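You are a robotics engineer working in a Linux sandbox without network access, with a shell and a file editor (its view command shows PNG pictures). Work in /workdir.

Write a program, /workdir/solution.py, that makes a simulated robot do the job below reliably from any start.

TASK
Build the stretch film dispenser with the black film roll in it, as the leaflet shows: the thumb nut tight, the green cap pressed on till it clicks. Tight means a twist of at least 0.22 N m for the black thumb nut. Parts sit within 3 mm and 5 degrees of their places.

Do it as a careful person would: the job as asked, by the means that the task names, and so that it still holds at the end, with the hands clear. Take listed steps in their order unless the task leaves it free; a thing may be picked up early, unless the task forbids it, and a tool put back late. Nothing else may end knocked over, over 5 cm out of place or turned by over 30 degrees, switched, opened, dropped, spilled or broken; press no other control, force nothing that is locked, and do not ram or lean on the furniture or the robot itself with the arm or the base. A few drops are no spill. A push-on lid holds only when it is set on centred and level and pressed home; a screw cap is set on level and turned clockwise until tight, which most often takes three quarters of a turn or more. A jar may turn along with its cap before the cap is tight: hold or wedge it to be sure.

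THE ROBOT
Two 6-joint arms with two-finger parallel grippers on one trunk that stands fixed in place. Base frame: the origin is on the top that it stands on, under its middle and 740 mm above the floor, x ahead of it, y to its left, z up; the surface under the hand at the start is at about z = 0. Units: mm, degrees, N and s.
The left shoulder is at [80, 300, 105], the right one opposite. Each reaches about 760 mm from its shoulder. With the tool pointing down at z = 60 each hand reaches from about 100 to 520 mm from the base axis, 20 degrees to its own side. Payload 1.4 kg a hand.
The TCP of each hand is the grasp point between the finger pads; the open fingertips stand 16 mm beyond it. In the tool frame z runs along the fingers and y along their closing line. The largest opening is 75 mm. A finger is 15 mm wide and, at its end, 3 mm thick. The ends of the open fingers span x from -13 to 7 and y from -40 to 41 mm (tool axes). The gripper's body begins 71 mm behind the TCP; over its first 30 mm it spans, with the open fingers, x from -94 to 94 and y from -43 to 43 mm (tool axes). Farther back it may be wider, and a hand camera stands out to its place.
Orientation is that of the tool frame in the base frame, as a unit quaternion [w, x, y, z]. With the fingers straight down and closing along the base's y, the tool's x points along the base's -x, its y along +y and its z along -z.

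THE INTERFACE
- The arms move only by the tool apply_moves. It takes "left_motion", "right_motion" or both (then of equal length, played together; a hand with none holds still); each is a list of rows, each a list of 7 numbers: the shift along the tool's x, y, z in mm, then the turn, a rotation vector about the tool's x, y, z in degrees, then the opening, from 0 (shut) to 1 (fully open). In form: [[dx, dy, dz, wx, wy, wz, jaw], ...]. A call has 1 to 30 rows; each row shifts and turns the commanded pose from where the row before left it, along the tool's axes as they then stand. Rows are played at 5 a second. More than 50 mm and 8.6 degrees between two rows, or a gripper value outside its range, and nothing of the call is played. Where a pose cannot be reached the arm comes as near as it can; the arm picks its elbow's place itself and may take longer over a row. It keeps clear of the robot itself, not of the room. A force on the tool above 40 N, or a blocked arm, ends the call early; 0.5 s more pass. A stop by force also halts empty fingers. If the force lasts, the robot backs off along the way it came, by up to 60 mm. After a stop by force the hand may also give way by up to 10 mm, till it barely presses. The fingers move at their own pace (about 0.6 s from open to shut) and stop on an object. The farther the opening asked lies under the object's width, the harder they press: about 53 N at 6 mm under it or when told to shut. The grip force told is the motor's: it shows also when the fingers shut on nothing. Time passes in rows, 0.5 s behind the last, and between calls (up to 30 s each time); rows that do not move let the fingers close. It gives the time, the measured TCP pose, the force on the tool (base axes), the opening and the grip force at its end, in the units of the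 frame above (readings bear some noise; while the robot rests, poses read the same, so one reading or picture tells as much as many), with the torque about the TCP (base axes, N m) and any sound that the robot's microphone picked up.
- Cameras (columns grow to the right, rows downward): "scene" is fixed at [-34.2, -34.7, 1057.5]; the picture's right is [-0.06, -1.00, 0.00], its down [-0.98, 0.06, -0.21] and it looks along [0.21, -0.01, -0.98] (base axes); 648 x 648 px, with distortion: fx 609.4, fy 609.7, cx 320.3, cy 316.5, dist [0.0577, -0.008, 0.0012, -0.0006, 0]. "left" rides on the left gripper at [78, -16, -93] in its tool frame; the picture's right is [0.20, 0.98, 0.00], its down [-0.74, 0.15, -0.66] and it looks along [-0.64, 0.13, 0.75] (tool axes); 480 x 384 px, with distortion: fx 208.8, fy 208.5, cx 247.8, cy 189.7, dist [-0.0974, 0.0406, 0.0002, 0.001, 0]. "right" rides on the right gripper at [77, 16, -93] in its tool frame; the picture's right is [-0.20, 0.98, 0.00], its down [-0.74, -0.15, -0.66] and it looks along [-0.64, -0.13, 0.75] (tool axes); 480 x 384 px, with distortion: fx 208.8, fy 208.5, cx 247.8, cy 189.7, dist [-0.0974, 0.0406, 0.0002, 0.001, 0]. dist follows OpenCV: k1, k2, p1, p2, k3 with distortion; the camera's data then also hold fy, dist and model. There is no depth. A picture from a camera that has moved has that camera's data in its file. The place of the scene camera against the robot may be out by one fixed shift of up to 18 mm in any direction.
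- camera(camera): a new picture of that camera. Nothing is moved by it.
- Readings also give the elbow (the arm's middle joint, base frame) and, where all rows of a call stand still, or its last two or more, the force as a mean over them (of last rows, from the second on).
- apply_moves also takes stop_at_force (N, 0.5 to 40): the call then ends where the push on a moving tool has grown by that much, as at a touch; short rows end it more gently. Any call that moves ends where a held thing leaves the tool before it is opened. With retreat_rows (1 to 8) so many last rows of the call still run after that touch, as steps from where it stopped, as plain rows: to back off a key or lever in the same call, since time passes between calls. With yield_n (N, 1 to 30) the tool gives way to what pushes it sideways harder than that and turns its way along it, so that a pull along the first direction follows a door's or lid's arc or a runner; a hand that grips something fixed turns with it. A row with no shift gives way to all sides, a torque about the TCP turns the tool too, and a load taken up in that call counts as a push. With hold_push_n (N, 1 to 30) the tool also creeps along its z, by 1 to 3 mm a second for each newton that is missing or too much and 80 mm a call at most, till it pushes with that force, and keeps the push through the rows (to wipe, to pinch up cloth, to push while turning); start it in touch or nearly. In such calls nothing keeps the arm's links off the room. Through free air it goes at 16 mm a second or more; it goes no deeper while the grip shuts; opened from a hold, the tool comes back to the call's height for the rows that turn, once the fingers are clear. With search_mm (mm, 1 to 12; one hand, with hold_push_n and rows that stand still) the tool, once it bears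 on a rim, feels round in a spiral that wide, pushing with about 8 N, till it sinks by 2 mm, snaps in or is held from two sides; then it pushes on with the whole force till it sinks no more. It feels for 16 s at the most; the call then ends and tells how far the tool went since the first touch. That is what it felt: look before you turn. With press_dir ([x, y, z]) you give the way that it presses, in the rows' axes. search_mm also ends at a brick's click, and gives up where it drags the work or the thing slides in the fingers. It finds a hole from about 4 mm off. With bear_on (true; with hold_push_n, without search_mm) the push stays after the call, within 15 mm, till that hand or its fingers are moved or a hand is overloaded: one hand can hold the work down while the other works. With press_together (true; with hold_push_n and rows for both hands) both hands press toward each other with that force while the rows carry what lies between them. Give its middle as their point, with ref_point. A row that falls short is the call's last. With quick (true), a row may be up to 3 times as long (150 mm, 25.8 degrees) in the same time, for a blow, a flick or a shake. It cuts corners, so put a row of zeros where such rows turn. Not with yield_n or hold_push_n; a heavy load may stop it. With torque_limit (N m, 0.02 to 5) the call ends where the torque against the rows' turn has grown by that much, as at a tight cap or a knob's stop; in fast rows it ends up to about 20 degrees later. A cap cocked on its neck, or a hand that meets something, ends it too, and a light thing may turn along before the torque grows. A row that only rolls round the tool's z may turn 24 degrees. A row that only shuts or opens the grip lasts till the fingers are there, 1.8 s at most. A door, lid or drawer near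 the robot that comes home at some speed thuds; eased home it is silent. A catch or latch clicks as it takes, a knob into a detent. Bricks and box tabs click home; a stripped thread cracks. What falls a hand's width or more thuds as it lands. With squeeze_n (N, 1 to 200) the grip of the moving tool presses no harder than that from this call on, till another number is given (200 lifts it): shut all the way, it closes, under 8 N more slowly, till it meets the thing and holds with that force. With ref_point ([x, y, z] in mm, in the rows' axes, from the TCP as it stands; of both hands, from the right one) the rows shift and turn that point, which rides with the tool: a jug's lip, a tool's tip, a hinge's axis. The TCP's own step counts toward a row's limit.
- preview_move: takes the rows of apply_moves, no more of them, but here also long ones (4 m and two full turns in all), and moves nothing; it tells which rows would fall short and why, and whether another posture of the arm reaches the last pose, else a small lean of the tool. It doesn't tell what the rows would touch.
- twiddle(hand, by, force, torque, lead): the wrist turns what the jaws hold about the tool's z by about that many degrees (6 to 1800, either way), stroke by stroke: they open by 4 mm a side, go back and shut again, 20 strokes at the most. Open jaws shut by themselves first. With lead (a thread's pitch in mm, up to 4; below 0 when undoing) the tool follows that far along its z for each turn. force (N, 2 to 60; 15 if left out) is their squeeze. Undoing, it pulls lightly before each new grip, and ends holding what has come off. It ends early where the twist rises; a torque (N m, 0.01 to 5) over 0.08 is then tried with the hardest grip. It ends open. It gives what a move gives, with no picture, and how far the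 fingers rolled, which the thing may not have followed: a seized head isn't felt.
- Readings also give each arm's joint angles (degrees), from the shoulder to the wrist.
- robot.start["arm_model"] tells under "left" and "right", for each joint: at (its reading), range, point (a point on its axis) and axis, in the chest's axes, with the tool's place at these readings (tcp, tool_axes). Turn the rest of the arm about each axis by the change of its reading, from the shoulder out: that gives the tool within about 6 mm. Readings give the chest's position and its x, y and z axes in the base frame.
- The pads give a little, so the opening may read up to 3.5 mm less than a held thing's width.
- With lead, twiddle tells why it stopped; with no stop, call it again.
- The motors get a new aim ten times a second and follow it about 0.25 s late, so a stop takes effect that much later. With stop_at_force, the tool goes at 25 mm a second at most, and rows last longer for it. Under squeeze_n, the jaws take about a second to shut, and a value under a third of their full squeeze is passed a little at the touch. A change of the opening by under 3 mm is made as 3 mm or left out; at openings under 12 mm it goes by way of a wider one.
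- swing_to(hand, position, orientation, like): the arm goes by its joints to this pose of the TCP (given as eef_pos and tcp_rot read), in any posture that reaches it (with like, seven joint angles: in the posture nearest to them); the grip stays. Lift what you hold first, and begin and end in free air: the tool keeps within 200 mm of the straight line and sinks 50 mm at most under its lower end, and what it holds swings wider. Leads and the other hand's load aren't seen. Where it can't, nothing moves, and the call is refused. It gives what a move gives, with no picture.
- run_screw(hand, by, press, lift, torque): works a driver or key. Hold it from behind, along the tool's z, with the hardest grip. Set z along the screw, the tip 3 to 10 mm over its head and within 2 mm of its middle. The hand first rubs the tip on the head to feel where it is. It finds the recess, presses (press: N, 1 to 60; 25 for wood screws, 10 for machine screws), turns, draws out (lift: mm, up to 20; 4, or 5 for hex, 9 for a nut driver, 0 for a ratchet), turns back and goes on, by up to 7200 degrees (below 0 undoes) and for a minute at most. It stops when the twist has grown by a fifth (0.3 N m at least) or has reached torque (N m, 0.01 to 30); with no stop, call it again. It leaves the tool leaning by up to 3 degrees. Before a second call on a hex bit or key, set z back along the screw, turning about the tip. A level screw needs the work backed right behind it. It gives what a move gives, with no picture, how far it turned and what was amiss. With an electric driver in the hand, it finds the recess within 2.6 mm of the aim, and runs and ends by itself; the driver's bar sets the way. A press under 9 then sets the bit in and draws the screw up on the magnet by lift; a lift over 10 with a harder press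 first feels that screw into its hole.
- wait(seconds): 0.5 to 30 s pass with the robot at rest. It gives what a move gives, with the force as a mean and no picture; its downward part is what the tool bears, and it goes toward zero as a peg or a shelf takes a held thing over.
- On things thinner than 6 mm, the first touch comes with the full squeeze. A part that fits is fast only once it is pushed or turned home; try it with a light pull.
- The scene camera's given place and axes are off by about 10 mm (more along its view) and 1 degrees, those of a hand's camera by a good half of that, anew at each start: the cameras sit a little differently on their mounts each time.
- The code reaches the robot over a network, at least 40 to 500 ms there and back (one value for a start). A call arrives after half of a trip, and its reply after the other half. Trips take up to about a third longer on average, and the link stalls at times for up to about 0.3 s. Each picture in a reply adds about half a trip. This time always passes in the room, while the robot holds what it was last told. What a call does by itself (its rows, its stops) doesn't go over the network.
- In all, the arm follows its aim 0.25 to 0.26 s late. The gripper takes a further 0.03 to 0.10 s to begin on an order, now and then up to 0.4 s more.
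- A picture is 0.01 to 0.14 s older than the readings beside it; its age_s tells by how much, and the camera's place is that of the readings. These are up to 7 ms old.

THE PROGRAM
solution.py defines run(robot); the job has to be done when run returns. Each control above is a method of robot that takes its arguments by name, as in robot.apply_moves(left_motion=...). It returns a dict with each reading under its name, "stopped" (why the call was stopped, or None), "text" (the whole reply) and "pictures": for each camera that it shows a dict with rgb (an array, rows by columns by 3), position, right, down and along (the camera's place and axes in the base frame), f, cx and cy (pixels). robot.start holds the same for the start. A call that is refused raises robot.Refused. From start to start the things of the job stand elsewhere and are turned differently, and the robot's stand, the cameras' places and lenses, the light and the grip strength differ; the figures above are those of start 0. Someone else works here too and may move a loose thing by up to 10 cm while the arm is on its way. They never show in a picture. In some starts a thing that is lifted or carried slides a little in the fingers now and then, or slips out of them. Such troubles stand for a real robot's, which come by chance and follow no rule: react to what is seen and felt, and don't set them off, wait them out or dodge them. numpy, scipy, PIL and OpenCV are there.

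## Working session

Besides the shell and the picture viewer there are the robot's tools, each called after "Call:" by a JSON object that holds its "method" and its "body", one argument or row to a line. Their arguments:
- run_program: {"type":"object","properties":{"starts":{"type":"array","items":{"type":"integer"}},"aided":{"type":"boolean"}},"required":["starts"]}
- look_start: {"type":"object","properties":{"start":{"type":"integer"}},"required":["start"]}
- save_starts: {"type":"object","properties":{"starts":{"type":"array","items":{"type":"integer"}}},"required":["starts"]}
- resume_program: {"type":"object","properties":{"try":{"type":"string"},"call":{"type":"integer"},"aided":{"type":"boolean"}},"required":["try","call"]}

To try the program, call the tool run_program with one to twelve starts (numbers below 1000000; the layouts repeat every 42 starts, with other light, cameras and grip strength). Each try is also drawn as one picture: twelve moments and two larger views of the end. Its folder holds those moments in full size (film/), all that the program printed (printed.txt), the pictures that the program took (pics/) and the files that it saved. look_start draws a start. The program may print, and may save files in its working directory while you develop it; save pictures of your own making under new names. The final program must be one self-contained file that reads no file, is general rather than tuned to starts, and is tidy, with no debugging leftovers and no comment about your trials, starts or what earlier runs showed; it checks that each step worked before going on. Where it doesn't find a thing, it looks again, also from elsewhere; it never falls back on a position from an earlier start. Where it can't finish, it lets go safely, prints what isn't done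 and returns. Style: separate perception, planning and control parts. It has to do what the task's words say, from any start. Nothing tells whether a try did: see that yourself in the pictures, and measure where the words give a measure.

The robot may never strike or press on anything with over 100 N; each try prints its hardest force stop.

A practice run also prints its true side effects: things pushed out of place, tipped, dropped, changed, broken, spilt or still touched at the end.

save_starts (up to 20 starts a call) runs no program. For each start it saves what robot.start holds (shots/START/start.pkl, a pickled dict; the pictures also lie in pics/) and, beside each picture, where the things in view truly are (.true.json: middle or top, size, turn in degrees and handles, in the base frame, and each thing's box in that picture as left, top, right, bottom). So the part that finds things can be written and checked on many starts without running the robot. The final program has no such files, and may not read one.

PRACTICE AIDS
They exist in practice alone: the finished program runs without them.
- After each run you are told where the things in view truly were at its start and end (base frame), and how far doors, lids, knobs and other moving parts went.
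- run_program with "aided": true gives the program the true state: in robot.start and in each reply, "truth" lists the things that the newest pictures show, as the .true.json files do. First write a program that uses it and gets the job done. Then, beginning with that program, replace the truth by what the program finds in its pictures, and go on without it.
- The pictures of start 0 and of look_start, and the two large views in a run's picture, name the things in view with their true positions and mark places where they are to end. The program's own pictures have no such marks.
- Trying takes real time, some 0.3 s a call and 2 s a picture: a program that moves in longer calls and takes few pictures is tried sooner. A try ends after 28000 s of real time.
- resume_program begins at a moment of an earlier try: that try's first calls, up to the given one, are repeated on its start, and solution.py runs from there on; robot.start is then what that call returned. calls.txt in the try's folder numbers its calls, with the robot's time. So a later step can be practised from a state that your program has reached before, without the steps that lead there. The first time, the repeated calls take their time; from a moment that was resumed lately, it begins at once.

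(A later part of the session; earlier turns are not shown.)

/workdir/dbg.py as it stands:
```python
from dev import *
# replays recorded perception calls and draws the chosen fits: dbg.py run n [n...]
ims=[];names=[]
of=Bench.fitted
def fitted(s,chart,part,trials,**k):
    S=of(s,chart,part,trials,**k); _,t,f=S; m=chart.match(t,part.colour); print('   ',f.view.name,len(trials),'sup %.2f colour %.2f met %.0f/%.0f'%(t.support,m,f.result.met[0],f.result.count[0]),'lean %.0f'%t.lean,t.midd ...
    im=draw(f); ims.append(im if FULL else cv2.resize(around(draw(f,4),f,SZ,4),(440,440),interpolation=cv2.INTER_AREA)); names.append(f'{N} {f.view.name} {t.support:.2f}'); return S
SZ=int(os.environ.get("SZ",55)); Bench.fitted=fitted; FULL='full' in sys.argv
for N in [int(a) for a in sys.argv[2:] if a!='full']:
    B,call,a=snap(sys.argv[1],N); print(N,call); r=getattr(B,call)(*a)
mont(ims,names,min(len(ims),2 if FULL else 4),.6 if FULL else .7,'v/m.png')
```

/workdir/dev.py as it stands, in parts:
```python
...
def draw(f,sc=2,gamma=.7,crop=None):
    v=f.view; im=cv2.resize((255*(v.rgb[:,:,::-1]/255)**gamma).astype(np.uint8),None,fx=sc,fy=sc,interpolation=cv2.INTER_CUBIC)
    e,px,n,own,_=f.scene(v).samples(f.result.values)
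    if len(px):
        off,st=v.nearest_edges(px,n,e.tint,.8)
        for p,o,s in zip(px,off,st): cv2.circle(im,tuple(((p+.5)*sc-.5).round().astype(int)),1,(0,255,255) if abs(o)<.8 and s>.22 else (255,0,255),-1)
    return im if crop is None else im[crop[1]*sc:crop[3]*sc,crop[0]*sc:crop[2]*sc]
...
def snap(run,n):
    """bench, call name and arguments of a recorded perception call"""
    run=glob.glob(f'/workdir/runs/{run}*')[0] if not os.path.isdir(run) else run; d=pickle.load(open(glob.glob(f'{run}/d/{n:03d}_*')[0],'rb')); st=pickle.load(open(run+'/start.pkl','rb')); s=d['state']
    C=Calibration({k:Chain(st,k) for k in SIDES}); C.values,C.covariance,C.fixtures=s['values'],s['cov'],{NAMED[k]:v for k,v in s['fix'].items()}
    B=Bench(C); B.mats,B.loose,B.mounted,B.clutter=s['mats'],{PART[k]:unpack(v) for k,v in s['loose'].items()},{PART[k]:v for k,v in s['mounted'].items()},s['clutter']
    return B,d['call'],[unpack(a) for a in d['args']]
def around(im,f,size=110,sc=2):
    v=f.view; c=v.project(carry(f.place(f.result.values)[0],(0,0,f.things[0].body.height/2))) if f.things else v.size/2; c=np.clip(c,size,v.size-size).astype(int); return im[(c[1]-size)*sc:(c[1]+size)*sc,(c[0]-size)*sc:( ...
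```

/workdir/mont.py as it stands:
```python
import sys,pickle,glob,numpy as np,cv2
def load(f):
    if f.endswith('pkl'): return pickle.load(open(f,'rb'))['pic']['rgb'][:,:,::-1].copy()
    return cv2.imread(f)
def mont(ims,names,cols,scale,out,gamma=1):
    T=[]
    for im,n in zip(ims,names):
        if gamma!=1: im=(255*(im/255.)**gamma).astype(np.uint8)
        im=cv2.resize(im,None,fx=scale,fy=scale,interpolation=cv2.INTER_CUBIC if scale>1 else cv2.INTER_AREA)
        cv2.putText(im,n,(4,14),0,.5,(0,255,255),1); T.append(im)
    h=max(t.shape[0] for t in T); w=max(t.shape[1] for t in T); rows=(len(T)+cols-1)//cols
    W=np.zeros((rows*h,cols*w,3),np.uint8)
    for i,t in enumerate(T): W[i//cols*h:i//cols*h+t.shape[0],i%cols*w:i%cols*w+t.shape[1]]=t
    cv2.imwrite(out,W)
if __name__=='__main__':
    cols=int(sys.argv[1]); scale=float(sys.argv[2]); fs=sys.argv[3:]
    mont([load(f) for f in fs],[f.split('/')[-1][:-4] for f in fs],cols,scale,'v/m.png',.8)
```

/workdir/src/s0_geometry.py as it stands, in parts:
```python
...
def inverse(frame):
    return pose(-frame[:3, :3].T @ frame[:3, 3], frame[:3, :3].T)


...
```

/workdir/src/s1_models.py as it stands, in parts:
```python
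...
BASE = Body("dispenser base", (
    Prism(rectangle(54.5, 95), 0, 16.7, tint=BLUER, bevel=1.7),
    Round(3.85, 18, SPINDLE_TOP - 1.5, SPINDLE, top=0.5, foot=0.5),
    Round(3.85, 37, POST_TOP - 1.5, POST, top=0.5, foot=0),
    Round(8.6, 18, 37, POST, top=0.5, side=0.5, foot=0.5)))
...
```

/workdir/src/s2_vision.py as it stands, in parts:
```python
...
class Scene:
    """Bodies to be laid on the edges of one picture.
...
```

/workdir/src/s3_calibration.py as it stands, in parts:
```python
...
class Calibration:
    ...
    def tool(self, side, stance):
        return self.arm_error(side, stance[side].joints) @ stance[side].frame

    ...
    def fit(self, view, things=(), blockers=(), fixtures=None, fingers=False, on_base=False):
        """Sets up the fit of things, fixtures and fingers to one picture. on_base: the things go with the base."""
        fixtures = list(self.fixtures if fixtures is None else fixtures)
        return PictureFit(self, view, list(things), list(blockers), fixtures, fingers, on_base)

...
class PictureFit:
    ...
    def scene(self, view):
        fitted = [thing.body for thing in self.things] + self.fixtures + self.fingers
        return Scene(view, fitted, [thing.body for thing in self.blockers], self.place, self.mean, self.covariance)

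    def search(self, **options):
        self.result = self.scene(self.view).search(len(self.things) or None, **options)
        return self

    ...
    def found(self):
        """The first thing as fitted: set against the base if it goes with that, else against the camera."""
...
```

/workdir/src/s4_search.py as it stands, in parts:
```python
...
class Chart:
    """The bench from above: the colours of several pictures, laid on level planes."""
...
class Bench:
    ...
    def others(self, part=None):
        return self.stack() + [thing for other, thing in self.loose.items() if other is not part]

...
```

```bash
cd /workdir; ./sm 046; for s in 33 42 45 46 80 81 14 47; do echo == $s; ./lg 046_start$s | awk '/=== nut/{f=1} f' | grep -E "snap|thread|lower to 17|press|measure" | tail -6| cut -c1-150; done
```

```text
== 046_start14 real 996 cpu 119 robot 1048
 374 458 align (2, 0) off [0.4 0. -0.9] 2s
 395 476 align (-2, 0) off [0. 0.4 -0.1] 2s
== 046_start33 real 1088 cpu 137 robot 1158
 384 586 force right [-3.7, -7.1, 16.6]
 385 588 force right [-2.6, -8.2, 18.0]
== 046_start42 real 1045 cpu 144 robot 1079
 630 934 plan_fetch cap left cost 1.5 tilt -15 head 60 gap 36 DETOUR 8s
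 639 952 plan_fetch cap left cost 1.8 tilt -15 head 45 gap 36 DETOUR 7s
== 046_start45 real 1073 cpu 136 robot 1137
== 046_start46 real 1133 cpu 168 robot 1158
 146 206 >> ['left_motion'] ['heard: thud', 'stopped in row 9 (left hand): the held thing left the tool; the commanded pose is now the measured one']
 665 1014 plan_fetch SETBACK no way to take the green end cap
== 046_start47 real 1048 cpu 127 robot 1102
== 046_start50 real 1091 cpu 147 robot 1130
 380 453 align (2, 0) off [-0.1 0.3 -0.6] 1s
 395 465 align (-2, 0) off [0.4 -0. 1.] 1s
 523 615 tighten SETBACK the black thumb nut is not on its seat
== 046_start65 real 985 cpu 113 robot 1123
== 046_start77 real 1096 cpu 189 robot 1318
 358 586 lag [-5.4 -17.3 -2.1]
 362 591 align SETBACK something holds the right hand up
 424 726 #54 measure bar NONEtruth [-137. 72.] z0.0 tilt0 0.7s
 585 909 plan_fetch nut right cost 4.9 tilt 14 head -30 gap 58 DETOUR 10s
 640 951 plan_fetch SETBACK no way to take the black thumb nut
 713 1038 plan_fetch nut right cost 4.9 tilt 14 head -30 gap 58 DETOUR 11s
 768 1094 plan_fetch SETBACK no way to take the black thumb nut
 851 1211 plan_fetch nut right cost 4.9 tilt 14 head -30 gap 58 DETOUR 9s
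 906 1272 plan_fetch SETBACK no way to take the black thumb nut
== 046_start79 real 898 cpu 104 robot 986
== 046_start80 real 949 cpu 109 robot 1056
== 046_start81 real 1090 cpu 148 robot 1186
 157 216 >> ['right_motion'] ['stopped in row 6 (right hand): the held thing left the tool; the commanded pose is now the measured one']
 544 717 tighten SETBACK the black thumb nut is not on its seat
== 33
 643 1127 thread foot 174.3 2s
 645 1129 lower to 173 in base [0.7 -42.7 174.3] axis [-0.2 -0.2] 0s
 649 1132 #98 measure cap moved [0.2 0.1 0.6] in base [-0.1 -43. 173.6] axis [-1.3 -0.5] sup 0.81 truth [0. -42.] z173.0 tilt0 1.0s
 654 1142 #99 measure cap moved [0.4 0.7 -0.3] in base [0.2 -43. 173.4] axis [-0.2 -0.2] sup 0.86 truth [0. -42.] z173.0 tilt0 0.5s
 655 1144 >> ['right_motion'] ['heard: snap']
 660 1152 press 1s
== 42
 700 1053 thread foot 174.3 2s
 702 1054 lower to 173 in base [1.2 -43.5 174.3] axis [-0.7 -0.7] 0s
 706 1057 #104 measure cap moved [0.9 0.1 -0.1] in base [0.6 -42.8 172.9] axis [0. -0.] sup 0.85 truth [0. -42.] z173.0 tilt0 0.6s
 711 1065 #105 measure cap moved [0.4 0.7 0.5] in base [0.3 -43.1 173.4] axis [-0.1 -0.1] sup 0.84 truth [0. -42.] z173.0 tilt0 0.4s
 712 1067 >> ['right_motion'] ['heard: snap']
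 717 1074 press 1s
== 45
 742 1109 thread foot 173.1 2s
 742 1109 lower to 173 in base [1.7 -42.3 173.1] axis [-0.3 -0.4] 0s
 746 1112 #105 measure cap moved [0.7 -0.6 0.4] in base [0.2 -43.4 173.4] axis [-0.1 0.] sup 0.90 truth [0. -42.] z173.0 tilt0 0.6s
 752 1123 #106 measure cap moved [1.1 0.9 -0.] in base [0.4 -43. 173.4] axis [-0.1 0.2] sup 0.80 truth [0. -42.] z173.0 tilt0 0.5s
 753 1125 >> ['left_motion'] ['heard: snap']
 756 1131 press 1s
== 46
 733 1134 thread foot 173.6 2s
 733 1134 lower to 173 in base [1.5 -42.4 173.6] axis [-0.8 -0.7] 0s
 737 1137 #105 measure cap moved [1. 1.4 -0.4] in base [0.8 -42.1 172.6] axis [-0.8 -1.] sup 0.83 truth [0. -42.] z173.0 tilt0 0.9s
 742 1145 #106 measure cap moved [0.6 0.6 0.4] in base [0.3 -42.8 173.] axis [-0. -0.1] sup 0.79 truth [0. -42.] z173.0 tilt0 0.5s
 745 1150 >> ['right_motion'] ['heard: snap']
 747 1153 press 1s
== 80
 648 1028 thread foot 173.2 3s
 648 1028 lower to 173 in base [1.6 -44.1 173.2] axis [-1.3 1.6] 0s
 652 1031 #97 measure cap moved [0.9 0.2 0.8] in base [0.2 -42.9 173.8] axis [-0.6 0.6] sup 0.84 truth [0. -42.] z173.0 tilt0 1.1s
 657 1041 #98 measure cap moved [-0.3 -0.4 -0.8] in base [0.2 -43.4 172.9] axis [-0.3 -0.2] sup 0.86 truth [0. -42.] z173.0 tilt0 0.4s
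 658 1043 >> ['left_motion'] ['heard: snap']
 662 1049 press 1s
== 81
 749 1160 thread foot 174.3 2s
 751 1162 lower to 173 in base [-0.3 -42.3 174.5] axis [-0.5 -0.1] 0s
 755 1165 #107 measure cap moved [0.5 1. -0.1] in base [0.5 -42.6 172.9] axis [0.3 0.1] sup 0.94 truth [0. -42.] z173.0 tilt0 0.4s
 760 1172 #108 measure cap moved [0.1 0.2 0.5] in base [0. -42.8 173.5] axis [0.1 -0.2] sup 0.82 truth [0. -42.] z173.0 tilt0 0.4s
 761 1174 >> ['right_motion'] ['heard: snap']
 766 1181 press 1s
== 14
 715 1012 thread foot 174.1 2s
 717 1014 lower to 173 in base [0.2 -43.1 174.5] axis [-0.5 -0.8] 0s
 721 1017 #105 measure cap moved [0.3 1. -0.1] in base [0.5 -42.8 172.9] axis [0.2 -0.] sup 0.91 truth [0. -42.] z173.0 tilt0 0.9s
 726 1025 #106 measure cap moved [0.7 0.1 0.3] in base [0.1 -42.9 173.3] axis [-0.2 -0.3] sup 0.87 truth [0. -42.] z173.0 tilt0 0.4s
 736 1039 >> ['right_motion'] ['heard: snap']
 739 1043 press 1s
== 47
 682 1068 thread foot 173.6 2s
 682 1068 lower to 173 in base [0.4 -41.8 173.6] axis [-0. -0.1] 0s
 686 1071 #99 measure cap moved [-0.3 0.1 0.4] in base [-0. -42.9 173.4] axis [-0.6 -0.5] sup 0.88 truth [0. -42.] z173.0 tilt0 1.1s
 692 1081 #100 measure cap moved [0.4 0.5 -0.2] in base [0. -43. 173.2] axis [-0. -0.] sup 0.87 truth [0. -42.] z173.0 tilt0 0.7s
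 699 1094 >> ['right_motion'] ['heard: snap']
 701 1096 press 1s
```

```bash
cd /workdir && export OMP_NUM_THREADS=1 OPENBLAS_NUM_THREADS=1; ./lg 046_start45 | awk '/=== bar/{f=1} f; /=== collar/{exit}' | cut -c1-190
```

```text
 384 472 attempt =========== bar True 7s
 387 481 plan_fetch collar right cost 0.4 tilt 37 head -30 gap 40 0s
 391 490 #56 examine collar moved [3.1 -0.3 0.5] lean 0 sup 0.89 rel [-47.6 -346.9] truth [-53. -343.] z0.0 tilt0 0.2s
 392 490 plan_fetch collar right cost 0.4 tilt 37 head -30 gap 40 0s
 394 492 #57 examine collar moved [-0.9 0.9 0.6] lean 0 sup 0.85 rel [-48.5 -346.1] truth [-53. -343.] z0.0 tilt0 0.3s
 399 497 #58 examine collar moved [0.4 0.4 -0.1] lean 0 sup 0.85 rel [-48. -345.6] truth [-53. -343.] z0.0 tilt0 0.3s
 406 504 reach_for at [-1.2 -0. 8.4] 2s
 409 510 take gap 20.3 2s
 415 519 #59 follow_base left True [1. -0.5 0.2] 0.1s
 415 519 bring_over Mounting(cost=0.0, yaw=150, release=171) ['right', 'left'] 0s
 417 519 #60 measure collar moved [-5.7 -0.6 1.2] in base [-8.7 43.3 219.8] axis [-1.4 5.1] sup 0.47 truth [-2. 45.] z218.0 tilt0 0.5s
 418 521 lower to 210.0 in base [-0.5 44.6 208.2] axis [-0.1 -0.2] 0s
 420 521 #61 measure collar moved [0.2 -1. -0.9] in base [-0.7 43.9 207.3] axis [-1.6 -1.7] sup 0.54 truth [5. 46.] z205.0 tilt5 0.8s
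 429 528 #62 measure collar moved [-1.4 0.4 1.3] in base [-1.3 42.9 204.] axis [1.3 1.3] sup 0.58 truth [6. 44.] z201.0 tilt4 0.6s
 436 535 align (0, 0) off [0.3 -0.6 -2.6] 2s
 441 540 #63 measure collar moved [0.7 -0.1 0.1] in base [0.6 42.3 207.1] axis [-0.1 0.9] sup 0.55 truth [8. 43.] z204.0 tilt5 0.8s
 450 547 #64 measure collar moved [0. -0.9 -0.1] in base [-0.3 42. 203.] axis [0.1 0.1] sup 0.52 truth [7. 44.] z200.0 tilt6 0.9s
 453 551 align (0, 0) off [0.3 0.1 -0.9] 2s
 456 555 thread foot 183.6 3s
 458 557 lower to 171 in base [3.8 50.7 176.6] axis [-1.1 -2.1] 0s
 462 560 #65 measure collar moved [5.4 5.6 0.3] in base [2.7 47.1 171.3] axis [0.9 0.7] sup 0.56 truth [12. 51.] z171.0 tilt0 0.9s
 499 631 #66 find_fixtures True [300.7 70.9] 1 7.3s
 508 655 #67 measure collar moved [2.8 -1.7 2.3] in base [2.7 41.3 173.3] axis [-0.5 0.7] sup 0.72 truth [12. 51.] z171.0 tilt0 0.8s
 508 655 #68 find_parts nut[441. -276.]79 cap[486. -114.]81 3.0s
 508 655 recover 12s
 508 655 attempt =========== collar True 19s
```

```bash
cd /workdir && export OMP_NUM_THREADS=1 OPENBLAS_NUM_THREADS=1; python3 dbg.py 046_start45 60 62 65 67
```

```text
60 measure
    right 1 sup 0.47 colour 0.85 met 16/33 lean 5 [291.42 113.86 225.62] [17.] [19.]
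    left 1 sup 0.18 colour 0.31 met 2/6 lean 5 [292.85 116.07 224.81] [50.5] [63.]
62 measure
    right 1 sup 0.58 colour 0.82 met 19/32 lean 2 [299.39 112.83 209.85] [17.5] [22.]
    left 1 sup 0.33 colour 0.33 met 4/8 lean 1 [301.84 116.83 208.46] [50.5] [63.]
65 measure
    right 1 sup 0.56 colour 0.37 met 17/27 lean 1 [301.19 113.17 180.2 ] [2.5] [7.]
    left 1 sup 0.55 colour 0.56 met 9/15 lean 1 [308.29 118.84 177.17] [47.] [58.]
67 measure
    left 1 sup 0.72 colour 0.45 met 12/15 lean 0 [300.22 113.98 179.48] [40.] [52.]
    right 1 sup 0.50 colour 0.30 met 10/16 lean 1 [302.83 112.35 179.2 ] [38.5] [43.]
```

View /workdir/v/m.png

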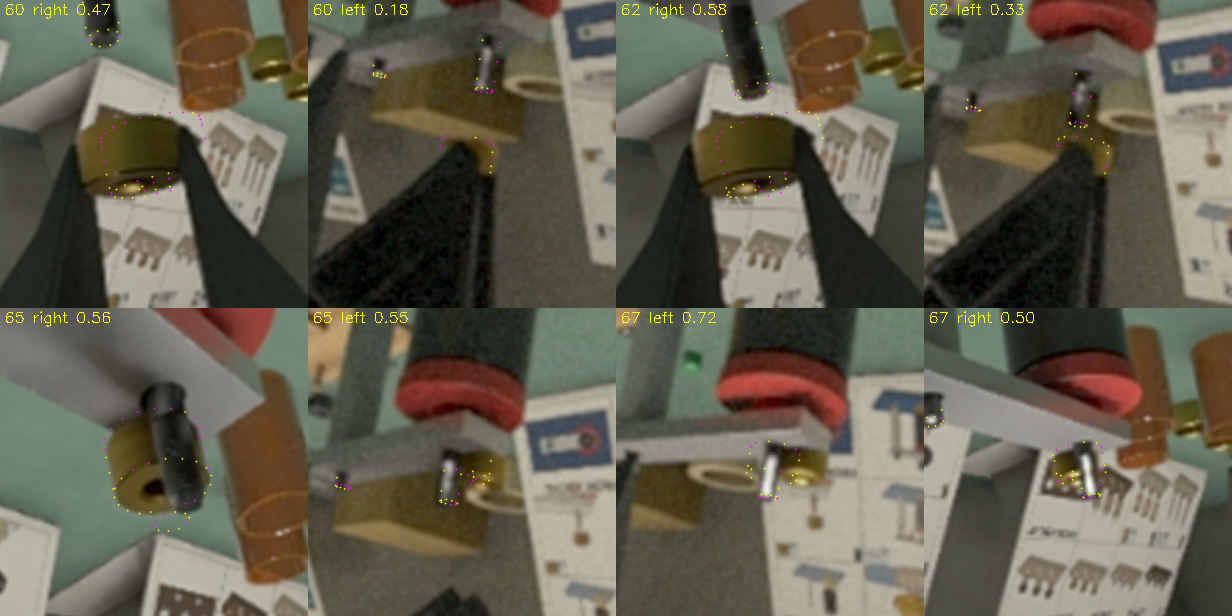

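```bash
cd /workdir && export OMP_NUM_THREADS=1 OPENBLAS_NUM_THREADS=1; cat > d6.py <<'E'
from dev import *
run,n=sys.argv[1],int(sys.argv[2]); k=int(sys.argv[3]) if len(sys.argv)>3 else 0
B,call,(views,part,guess)=snap(run,n); v=views[k]
ch=Chart(B.calibration,[v],focus=guess.middle)
ims=[];names=[]
old=Scene.refine
f=B.calibration.fit(v,[guess],B.others(part),fixtures=[BASE],on_base=True)
def refine(s,values,*a):
    r=old(s,values,*a); f.result=r; t=f.found(); print('merit %.1f'%r.merit,r.met,r.count,t.position-guess.position,'lean %.1f'%t.lean,'in tool',(inverse(B.calibration.tool(views[0].name,v.stance))@t.frame)[:3,3])
    ims.append(cv2.resize(around(draw(f,8),f,40,8),(500,500),interpolation=cv2.INTER_AREA)); names.append('%.1f'%r.merit); return r
Scene.refine=refine
print('guess in tool',(inverse(B.calibration.tool(views[0].name,v.stance))@guess.frame)[:3,3])
f.scene(v).refine(f.mean,(0.01,)); f.refine(); f.search(tries=4)
mont(ims,names,3,1,'v/m.png')
E
python3 d6.py 046_start45 60
```

```text
guess in tool [ 6.92 -0.   18.19]
merit 1.6 [11.5 11. ] [26.5 19. ] [ 0.01 -0.    0.03] lean 0.0 in tool [ 6.9  -0.01 18.17]
merit 18.8 [22. 17.] [26. 19.] [ 0.24 -1.12 -0.13] lean 0.4 in tool [ 7.68 -0.75 17.77]
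merit 7.6 [11. 17.] [23.5 19. ] [ 0.61 -2.95  1.4 ] lean 6.2 in tool [ 7.89 -1.98 15.7 ]
merit 8.5 [16. 17.] [33. 19.] [-5.71 -0.57  1.18] lean 5.3 in tool [ 8.84  4.7  15.27]
merit -11.4 [15.5 16. ] [45. 19.] [  6.55  -7.08 -15.24] lean 11.3 in tool [18.45 -9.18 28.58]
merit -10.6 [12.5 17. ] [42. 19.] [ -4.28 -11.61  -5.28] lean 15.6 in tool [19.85 -1.97 15.06]
```

View /workdir/v/m.png

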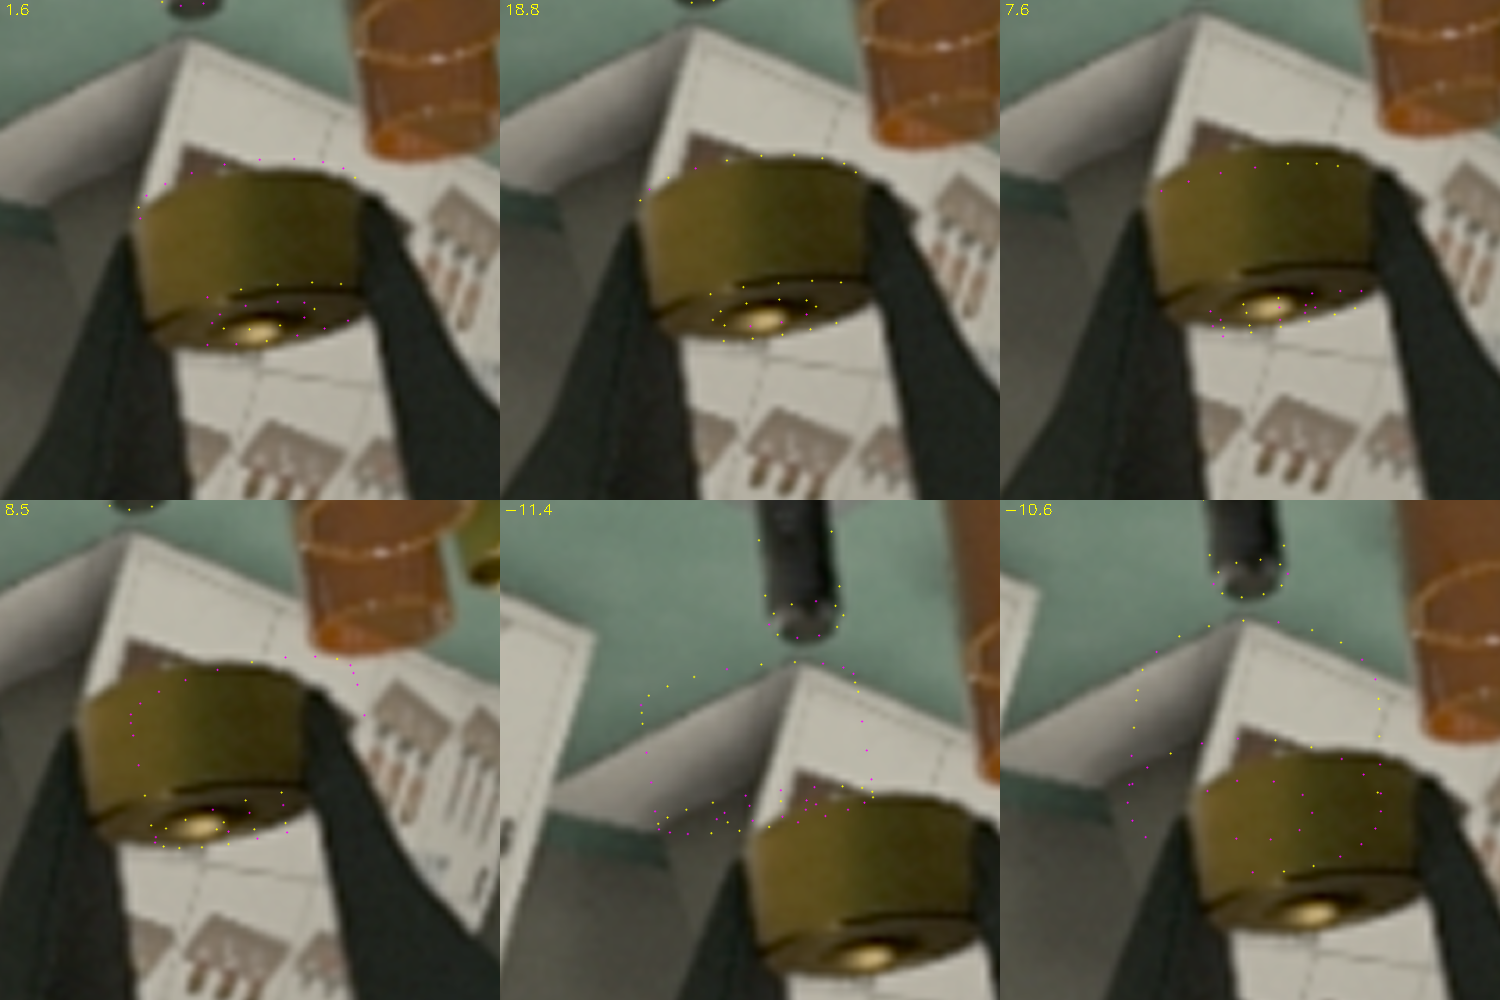

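```bash
cd /workdir && ./lg 046_start77 | awk '/=== roller/{f=1} f' | cut -c1-200 | grep -v "veto" | head -64; ./lg 046_start77 | grep veto | sed -n '1,3p;$p' | cut -c1-250
```

```text
 302 501 attempt =========== roller True 4s
 305 511 plan_fetch bar right cost 0.5 tilt 32 head 90 gap 46 0s
 309 519 #44 examine bar moved [-2.9 2.5 -2.] lean 0 sup 0.85 rel [12.8 -210.9] truth [17. -211.] z18.0 tilt0 0.3s
 310 519 plan_fetch bar right cost 0.5 tilt 32 head -266 gap 46 0s
 312 522 #45 examine bar moved [-0.7 0.1 -0.] lean 0 sup 0.91 rel [12.1 -210.7] truth [17. -211.] z18.0 tilt0 0.3s
 317 529 #46 examine bar moved [0.4 -1.9 1.7] lean 0 sup 0.81 rel [12.5 -212.9] truth [17. -211.] z18.0 tilt0 0.3s
 324 538 reach_for at [0.4 0.4 9.] 1s
 327 546 take gap 27.0 1s
 334 558 #47 follow_base left True [0.3 -1.1 -0.2] 0.1s
 334 558 bring_over Mounting(cost=0.1, yaw=90, release=161) ['right', 'left'] 0s
 336 558 #48 measure bar moved [1.5 -0.8 0.3] in base [1.2 0.2 218.2] axis [-3.8 0.5] yaw 90.0 sup 0.76 truth [2. 3.] z216.0 tilt1 0.7s
 338 563 lower to 210.0 in base [0.3 -0.8 208.8] axis [0.2 0.] yaw 89.8 0s
 340 563 #49 measure bar moved [0.5 2.1 -1.2] in base [0.8 1.2 207.6] axis [3.3 0.2] yaw 90.1 sup 0.78 truth [2. 1.] z205.0 tilt4 0.7s
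 347 571 #50 measure bar moved [0.1 0.3 0.2] in base [0.2 0.4 202.5] axis [-0.1 -0.1] yaw 90.1 sup 0.79 truth [1. 0.] z201.0 tilt0 0.8s
 347 571 align (0, 0) off [0.2 0.4 0.5] 2s
 349 576 thread foot 182.4 2s
 349 576 lower to 194.0 in base [-0.2 0.7 182.4] axis [0.2 0.3] yaw 90.1 0s
 351 576 #51 measure bar moved [0.6 4.2 -0.4] in base [0.4 4.9 182.] axis [0.1 0.5] yaw 90.3 sup 0.71 truth [1. 0.] z181.0 tilt1 0.4s
 358 586 lag [-5.4 -17.3 -2.1]
 360 586 #52 measure bar moved [-0.5 1.7 0.5] in base [0.3 4.2 188.] axis [-1.3 -1.1] yaw 90.0 sup 0.66 truth [0. -1.] z186.0 tilt1 0.5s
 362 591 align SETBACK something holds the right hand up
 362 591 thread SETBACK something holds the right hand up
 380 619 set_down 0s
 416 699 #53 find_fixtures True [305.2 14.9] -1 7.2s
 424 726 #54 measure bar NONEtruth [-137. 72.] z0.0 tilt0 0.7s
 424 726 #55 find_parts nut[174. -282.]69 cap[213. -21.]84 bar[168. 90.]77 collar[423. -303.]63 5.8s
 424 726 recover 15s
 425 726 plan_fetch bar right cost 0.3 tilt 32 head 80 gap 46 0s
 430 743 #56 examine bar moved [-0. 0.6 2.] lean 0 sup 0.98 rel [-137.3 75.8] truth [-137. 72.] z0.0 tilt0 0.3s
 431 743 plan_fetch bar right cost 0.3 tilt 32 head 75 gap 46 0s
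 433 746 #57 examine bar moved [-1.3 0.5 0.1] lean 0 sup 0.98 rel [-138.6 76.3] truth [-137. 72.] z0.0 tilt0 0.3s
 437 752 #58 examine bar moved [-0.7 -0.4 0.5] lean 0 sup 0.80 rel [-139.4 75.9] truth [-137. 72.] z0.0 tilt0 0.4s
 439 756 reach_for at [-0.4 -0.7 8.8] 1s
 443 765 take gap 27.0 1s
 447 773 #59 follow_base left True [-0. -0.6 -0.] 0.1s
 447 773 bring_over Mounting(cost=0.1, yaw=90, release=161) ['right', 'left'] 0s
 449 773 #60 measure bar moved [0.8 1.6 0.8] in base [0.4 2.1 217.] axis [-2.3 0.3] yaw 90.0 sup 0.76 truth [1. 3.] z214.0 tilt1 0.8s
 452 779 lower to 210.0 in base [0.8 -0.8 209.6] axis [0. -0.3] yaw 89.9 0s
 454 779 #61 measure bar moved [0.7 0.7 -0.9] in base [1.4 -0.2 208.7] axis [2.1 0.1] yaw 90.2 sup 0.85 truth [2. 0.] z207.0 tilt3 1.1s
 463 790 #62 measure bar moved [0.8 2.7 -0.8] in base [0.7 3.6 198.2] axis [-0.9 0.1] yaw 90.0 sup 0.71 truth [1. 0.] z197.0 tilt1 0.8s
 468 796 #63 measure bar moved [-0.4 -3.1 1.3] in base [-0.8 -3. 203.] axis [-0.4 -0.2] yaw 90.3 sup 0.78 truth [0. -3.] z201.0 tilt2 0.7s
 473 801 #64 measure bar moved [0.4 -0.6 -0.1] in base [0.2 -0.9 200.8] axis [2.2 0.] yaw 90.1 sup 0.84 truth [1. -1.] z199.0 tilt3 0.7s
 475 806 align (0, 0) off [-0.4 0.3 -0.9] 3s
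 477 809 thread foot 187.7 3s
 477 809 lower to 194.0 in base [-0.9 0.1 187.7] axis [0.3 0.2] yaw 90.3 0s
 479 809 #65 measure bar moved [-0.3 0.2 0.] in base [-1.2 0.4 187.7] axis [0.2 0.3] yaw 90.2 sup 0.79 truth [0. 0.] z185.0 tilt1 0.6s
 481 813 align (0, 0) off [-0.2 -0.3 0.] 1s
 483 816 thread foot 171.4 1s
 485 819 lower to 161 in base [-0.1 0.9 162.3] axis [-0.2 -0.3] yaw 90.1 0s
 490 824 #66 measure bar moved [-0.9 -0.3 0.7] in base [-0.4 -0.7 161.7] axis [-0.6 -0.3] yaw 90.0 sup 0.97 truth [0. 1.] z161.0 tilt0 0.8s
 490 824 attempt =========== bar True 28s
 493 835 plan_fetch collar right cost 0.2 tilt 30 head -15 gap 40 1s
 497 844 #67 examine collar moved [-3.1 1.8 0.5] lean 0 sup 0.85 rel [115. -316.2] truth [121. -312.] z0.0 tilt0 0.3s
 498 844 plan_fetch collar right cost 0.2 tilt 30 head -15 gap 40 0s
 500 847 #68 examine collar moved [0.5 -0.8 -0.1] lean 0 sup 0.84 rel [115.5 -317.] truth [121. -312.] z0.0 tilt0 0.3s
 504 853 #69 examine collar moved [1. -0.7 -0.4] lean 0 sup 0.80 rel [116.5 -317.7] truth [121. -312.] z0.0 tilt0 0.3s
 507 858 reach_for at [-0.5 -0. 8.4] 2s
 511 866 take gap 19.5 2s
 516 876 #70 follow_base left True [-0.2 -1.1 0.5] 0.1s
 516 876 bring_over Mounting(cost=0.0, yaw=150, release=171) ['right', 'left'] 0s
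 518 876 #71 measure collar moved [1. 0.7 -0.6] in base [0. 44. 216.7] axis [-2.3 -1.1] sup 0.97 truth [0. 44.] z216.0 tilt0 0.7s
 519 880 lower to 210.0 in base [-1. 45. 208.5] axis [-0. -0.2] 0s
 521 880 #72 measure collar moved [-1.2 1. -0.1] in base [-2.5 46.3 208.3] axis [-0.2 -0.2] sup 0.92 truth [-3. 46.] z207.0 tilt3 0.7s
 525 885 #73 measure collar moved [0.6 -0.4 0.4] in base [0.2 43. 202.5] axis [-0.4 0.] sup 0.95 truth [0. 43.] z201.0 tilt3 1.1s
 537 909 veto left hand would fall short: row 14 (row 14: the arm would meet the other arm; short by 8.0 mm and 0.0 degrees; no clear posture reaches the last pose 
 538 909 veto left hand would fall short: row 14 (row 14: the arm would meet the other arm; short by 8.0 mm and 0.0 degrees; no clear posture reaches the last pose 
 539 909 veto left hand would fall short: row 13, 14 (row 13: the arm would meet the other arm; short by 8.0 mm and 0.0 degrees; no clear posture reaches the last p
 906 1272 veto right hand would fall short: row 4, 5, 6, 7, 8, 9, 10, 11, 12, 13, 16, 17, 18, 19 (row 4: joint 4 at its end (1 is at the shoulder); short by 20.0 mm 
```

```bash
cd /workdir && ./lg 046_start50 495 530 | cut -c1-200; ./lg 046_start81 515 550 | cut -c1-200; ./lg 046_start46 655 710 | cut -c1-220
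```

```text
 495 581 take gap 38.6 5s
 499 588 #71 follow_base left True [-0.4 -0.7 -0.] 0.2s
 499 588 bring_over Mounting(cost=0.0, yaw=150, release=190) ['right', 'left'] 0s
 501 588 #72 measure nut moved [0.7 1.1 -2.6] in base [1.2 46.3 215.6] axis [-0.5 -0.5] sup 0.82 truth [1. 46.] z214.0 tilt0 1.6s
 502 591 lower to 210.0 in base [0.5 43.5 205.5] axis [0.5 0.5] 0s
 504 591 #73 measure nut moved [-1. 0.5 -0.2] in base [-0.5 44.1 205.3] axis [0.4 0.5] sup 0.79 truth [0. 44.] z204.0 tilt2 1.6s
 508 594 #74 measure nut moved [-0.7 0.3 0.6] in base [-0.7 43.6 201.7] axis [-0.3 -0.2] sup 0.65 truth [0. 44.] z200.0 tilt1 1.3s
 511 598 align (0, 0) off [-0.3 -0.3 -0.9] 3s
 513 601 thread foot 191.1 3s
 515 602 lower to 190 in base [-0.9 42.5 191.1] axis [0.2 -0.2] 0s
 519 605 #75 measure nut moved [-0.2 -0.8 1.2] in base [-0.2 42.4 191.2] axis [0.5 -0.4] sup 0.87 truth [0. 42.] z190.0 tilt0 1.2s
 523 615 #76 measure nut moved [0.5 2.8 2.7] in base [0.2 42.5 193.9] axis [-0.2 -0.4] sup 0.81 truth [0. 42.] z190.0 tilt0 1.0s
 523 615 tighten SETBACK the black thumb nut is not on its seat
 516 685 #70 follow_base left True [-0.3 -0.5 0.1] 0.1s
 516 685 bring_over Mounting(cost=0.0, yaw=150, release=190) ['right', 'left'] 0s
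 518 685 #71 measure nut moved [1.6 1.9 -0.1] in base [1.2 47.4 219.9] axis [-0.9 -1.3] sup 0.86 truth [1. 47.] z219.0 tilt0 1.2s
 519 688 lower to 210.0 in base [-0.4 43. 206.5] axis [0.7 0.6] 0s
 521 688 #72 measure nut moved [-1.7 0.8 -0.8] in base [-2.3 43.9 205.7] axis [1.3 1.6] sup 0.78 truth [-2. 44.] z204.0 tilt2 1.5s
 529 695 #73 measure nut moved [1.4 -0.7 1.1] in base [1. 42.2 202.] axis [0.5 0.5] sup 0.85 truth [1. 42.] z201.0 tilt0 1.4s
 531 699 align (0, 0) off [0.2 0.3 -1.1] 3s
 533 701 thread foot 191.3 3s
 535 703 lower to 190 in base [-0.6 43. 191.3] axis [0. -0.4] 0s
 539 705 #74 measure nut moved [0.1 -0.3 0.8] in base [0.4 42.5 190.8] axis [0.8 0.2] sup 0.91 truth [0. 43.] z190.0 tilt0 1.4s
 544 717 #75 measure nut moved [0.6 2.6 2.8] in base [-0. 42.5 193.7] axis [-0.3 -0.2] sup 0.90 truth [0. 43.] z190.0 tilt0 1.2s
 544 717 tighten SETBACK the black thumb nut is not on its seat
 657 999 #95 examine cap moved [-4. -2.4 -0.2] lean 153 sup 0.60 rel [181.4 -25.7] truth [189. -21.] z0.0 tilt0 8.6s
 665 1014 plan_fetch SETBACK no way to take the green end cap
 665 1014 reach_for SETBACK no way to take the green end cap
 665 1014 take SETBACK no way to take the green end cap
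 689 1067 #96 find_fixtures True [314.6 15.6] -0 7.3s
 689 1067 #97 find_parts cap[507. -6.]80 2.4s
 689 1067 recover 10s
 690 1067 plan_fetch cap right cost 2.0 tilt 32 head 0 gap 36 1s
 694 1085 #98 examine cap moved [-5.4 -5.2 -2.2] lean 0 sup 0.67 rel [187. -26.8] truth [189. -21.] z0.0 tilt0 7.7s
 695 1085 plan_fetch cap right cost 1.4 tilt 32 head 0 gap 36 0s
 698 1095 #99 examine cap moved [4.3 0. -3.] lean 0 sup 0.76 rel [191.4 -26.8] truth [189. -21.] z0.0 tilt0 0.6s
 703 1100 #100 examine cap moved [0.9 0.2 -0.4] lean 0 sup 0.82 rel [192.4 -26.6] truth [189. -21.] z0.0 tilt0 0.4s
 708 1105 reach_for at [-0.5 -0.2 11.9] 10s
```

```bash
cd /workdir && export OMP_NUM_THREADS=1 OPENBLAS_NUM_THREADS=1; awk '$1>=537 && $1<=641' runs/046_start77/log.txt | cut -c1-200 | sed -e 's/hand would fall short//' -e 's/; no clear.*//' -e 's/; another.*//' | awk 'NR%3==1 || !/veto/'; python3 dbg.py 046_start77 51 52 62; cp v/m.png v/m1.png;  python3 dbg.py 046_start46 95 98 99 | grep -v "^    right [0-9][0-9]"; python3 dbg.py 046_start77 51 full; cp v/m.png v/m2.png; python3 dbg.py 046_start46 95 98 99 >/dev/null
```

```text
 537   909     veto left : row 14 (row 14: the arm would meet the other arm; short by 8.0 mm and 0.0 degrees
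 540   909     veto left : row 13, 14 (row 13: the arm would meet the other arm; short by 8.0 mm and 0.0 degrees
 543   909     veto left : row 13, 14 (row 13: the arm would meet the other arm; short by 31.0 mm and 0.0 degrees
 546   909     veto left : row 13, 14 (row 13: the arm would meet the other arm; short by 15.0 mm and 0.0 degrees
 549   909     veto left : row 13, 14, 15 (row 13: the arm would meet the other arm; short by 20.0 mm and 0.0 degrees
 552   909     veto left : row 13, 14, 15 (row 13: the arm would meet the other arm; short by 33.0 mm and 0.0 degrees
 555   909     veto left : row 14, 15, 16 (row 14: the arm would meet the other arm; short by 4.0 mm and 0.0 degrees
 558   909     veto right : row 9, 10, 11, 12 (row 9: the arm would meet the robot's body; short by 22.0 mm and 0.0 degrees
 561   909     veto right : row 12, 13, 14 (row 12: the arm would meet the robot's body; short by 33.0 mm and 0.0 degrees
 564   909     veto right : row 5, 6, 7, 8, 9, 10, 11, 12, 13, 14, 15, 16, 17, 18, 19, 20 (row 5: joint 4 at its end (1 is at the shoulder); short by
 567   909     veto right : row 7, 8, 9, 10, 11, 12, 13, 14, 15, 16, 17, 18, 19, 20, 21, 22, 23, 24 (row 7: joint 2 at its end (1 is at the shoulder)
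 570   909     veto left : row 15, 16, 17 (row 15: the arm would meet the other arm; short by 25.0 mm and 0.0 degrees
 579   909     veto left : row 13, 14 (row 13: the arm would meet the other arm; short by 8.0 mm and 0.0 degrees
 583   909     veto left : row 14, 15 (row 14: the arm would meet the other arm; short by 34.0 mm and 0.0 degrees
 585   909 plan_fetch nut right cost 4.9 tilt 14 head -30 gap 58 DETOUR 10s
 589   951   #75 examine nut moved [-8.8  1.   3.4] lean 0 sup 0.98 rel [-139.9 -295. ] truth [-134. -295.] z0.0 tilt0 byaw-90.0 b[305.0, 15.0] 2.3s
 591   951     veto right : row 9, 10, 11, 12 (row 9: the arm would meet the robot's body; short by 21.0 mm and 0.0 degrees
 594   951     veto right : row 4, 5, 6, 7, 8, 9, 10, 11, 12, 13, 14, 15, 16, 17, 18, 19 (row 4: joint 4 at its end (1 is at the shoulder); short by 
 600   951     veto right : row 9 (row 9: the arm would meet the robot's body; short by 28.0 mm and 0.0 degrees
 603   951     veto right : row 13, 14 (row 13: the arm would meet the robot's body; short by 34.0 mm and 0.0 degrees
 606   951     veto right : row 7, 8, 9 (row 7: the arm would meet the robot's body; short by 6.0 mm and 0.0 degrees
 609   951     veto right : row 4, 5, 6, 7, 8, 9, 10, 11, 12, 13, 14, 15, 16, 17, 18, 19, 20 (row 4: joint 4 at its end (1 is at the shoulder); short
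 612   951     veto right : row 9, 10, 11, 12 (row 9: the arm would meet the robot's body; short by 21.0 mm and 0.0 degrees
 615   951     veto right : row 11, 12, 13 (row 11: the arm would meet the robot's body; short by 11.0 mm and 0.0 degrees
 618   951     veto right : row 9, 10, 11 (row 9: the arm would meet the robot's body; short by 17.0 mm and 0.0 degrees
 621   951     veto right : row 10, 11 (row 10: the arm would meet the robot's body; short by 18.0 mm and 0.0 degrees
 624   951     veto right : row 8, 9, 10 (row 8: the arm would meet the robot's body; short by 10.0 mm and 0.0 degrees
 627   951     veto right : row 10, 11, 12 (row 10: the arm would meet the robot's body; short by 26.0 mm and 0.0 degrees
 630   951     veto right : row 10, 11 (row 10: the arm would meet the robot's body; short by 27.0 mm and 0.0 degrees
 633   951     veto right : row 9, 10, 11 (row 9: the arm would meet the robot's body; short by 17.0 mm and 0.0 degrees
 636   951     veto right : row 10, 11 (row 10: the arm would meet the robot's body; short by 18.0 mm and 0.0 degrees
 639   951     veto right : row 5, 6, 7, 8, 9, 10, 11, 12, 13, 14, 15, 16, 17, 21, 22, 23 (row 5: joint 4 at its end (1 is at the shoulder); short by
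 640   951 plan_fetch SETBACK no way to take the black thumb nut
 640   951 reach_for SETBACK no way to take the black thumb nut
 640   951 take SETBACK no way to take the black thumb nut
51 measure
    right 1 sup 0.71 colour 0.55 met 60/78 lean 0 [305.18  14.3  188.29] [23.] [23.]
    left 1 sup 0.56 colour 0.14 met 42/61 lean 1 [305.84  19.8  187.04] [38.] [56.]
52 measure
    right 1 sup 0.66 colour 0.54 met 62/86 lean 2 [304.71  12.94 194.23] [22.] [22.]
    left 1 sup 0.53 colour 0.07 met 48/70 lean 2 [305.6   18.64 192.96] [42.] [56.]
62 measure
    right 1 sup 0.71 colour 0.62 met 66/86 lean 2 [305.44  12.86 204.69] [25.] [27.5]
    left 1 sup 0.48 colour 0.03 met 44/68 lean 1 [306.1   18.22 203.17] [48.5] [64.]
95 examine
    right 1 sup 0.58 colour 0.87 met 16/28 lean 0 [502.67 -10.7    5.95] [] []
98 examine
    right 1 sup 0.67 colour 0.90 met 19/28 lean 0 [501.61 -11.21   6.31] [] []
99 examine
    right 1 sup 0.76 colour 0.90 met 22/28 lean 0 [505.92 -11.23   3.03] [] []
    right 1 sup 0.52 colour 0.86 met 20/38 lean 178 [504.39 -11.48   1.19] [] []
51 measure
    right 1 sup 0.71 colour 0.55 met 60/78 lean 0 [305.18  14.3  188.29] [23.] [23.]
    left 1 sup 0.56 colour 0.14 met 42/61 lean 1 [305.84  19.8  187.04] [38.] [56.]
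```

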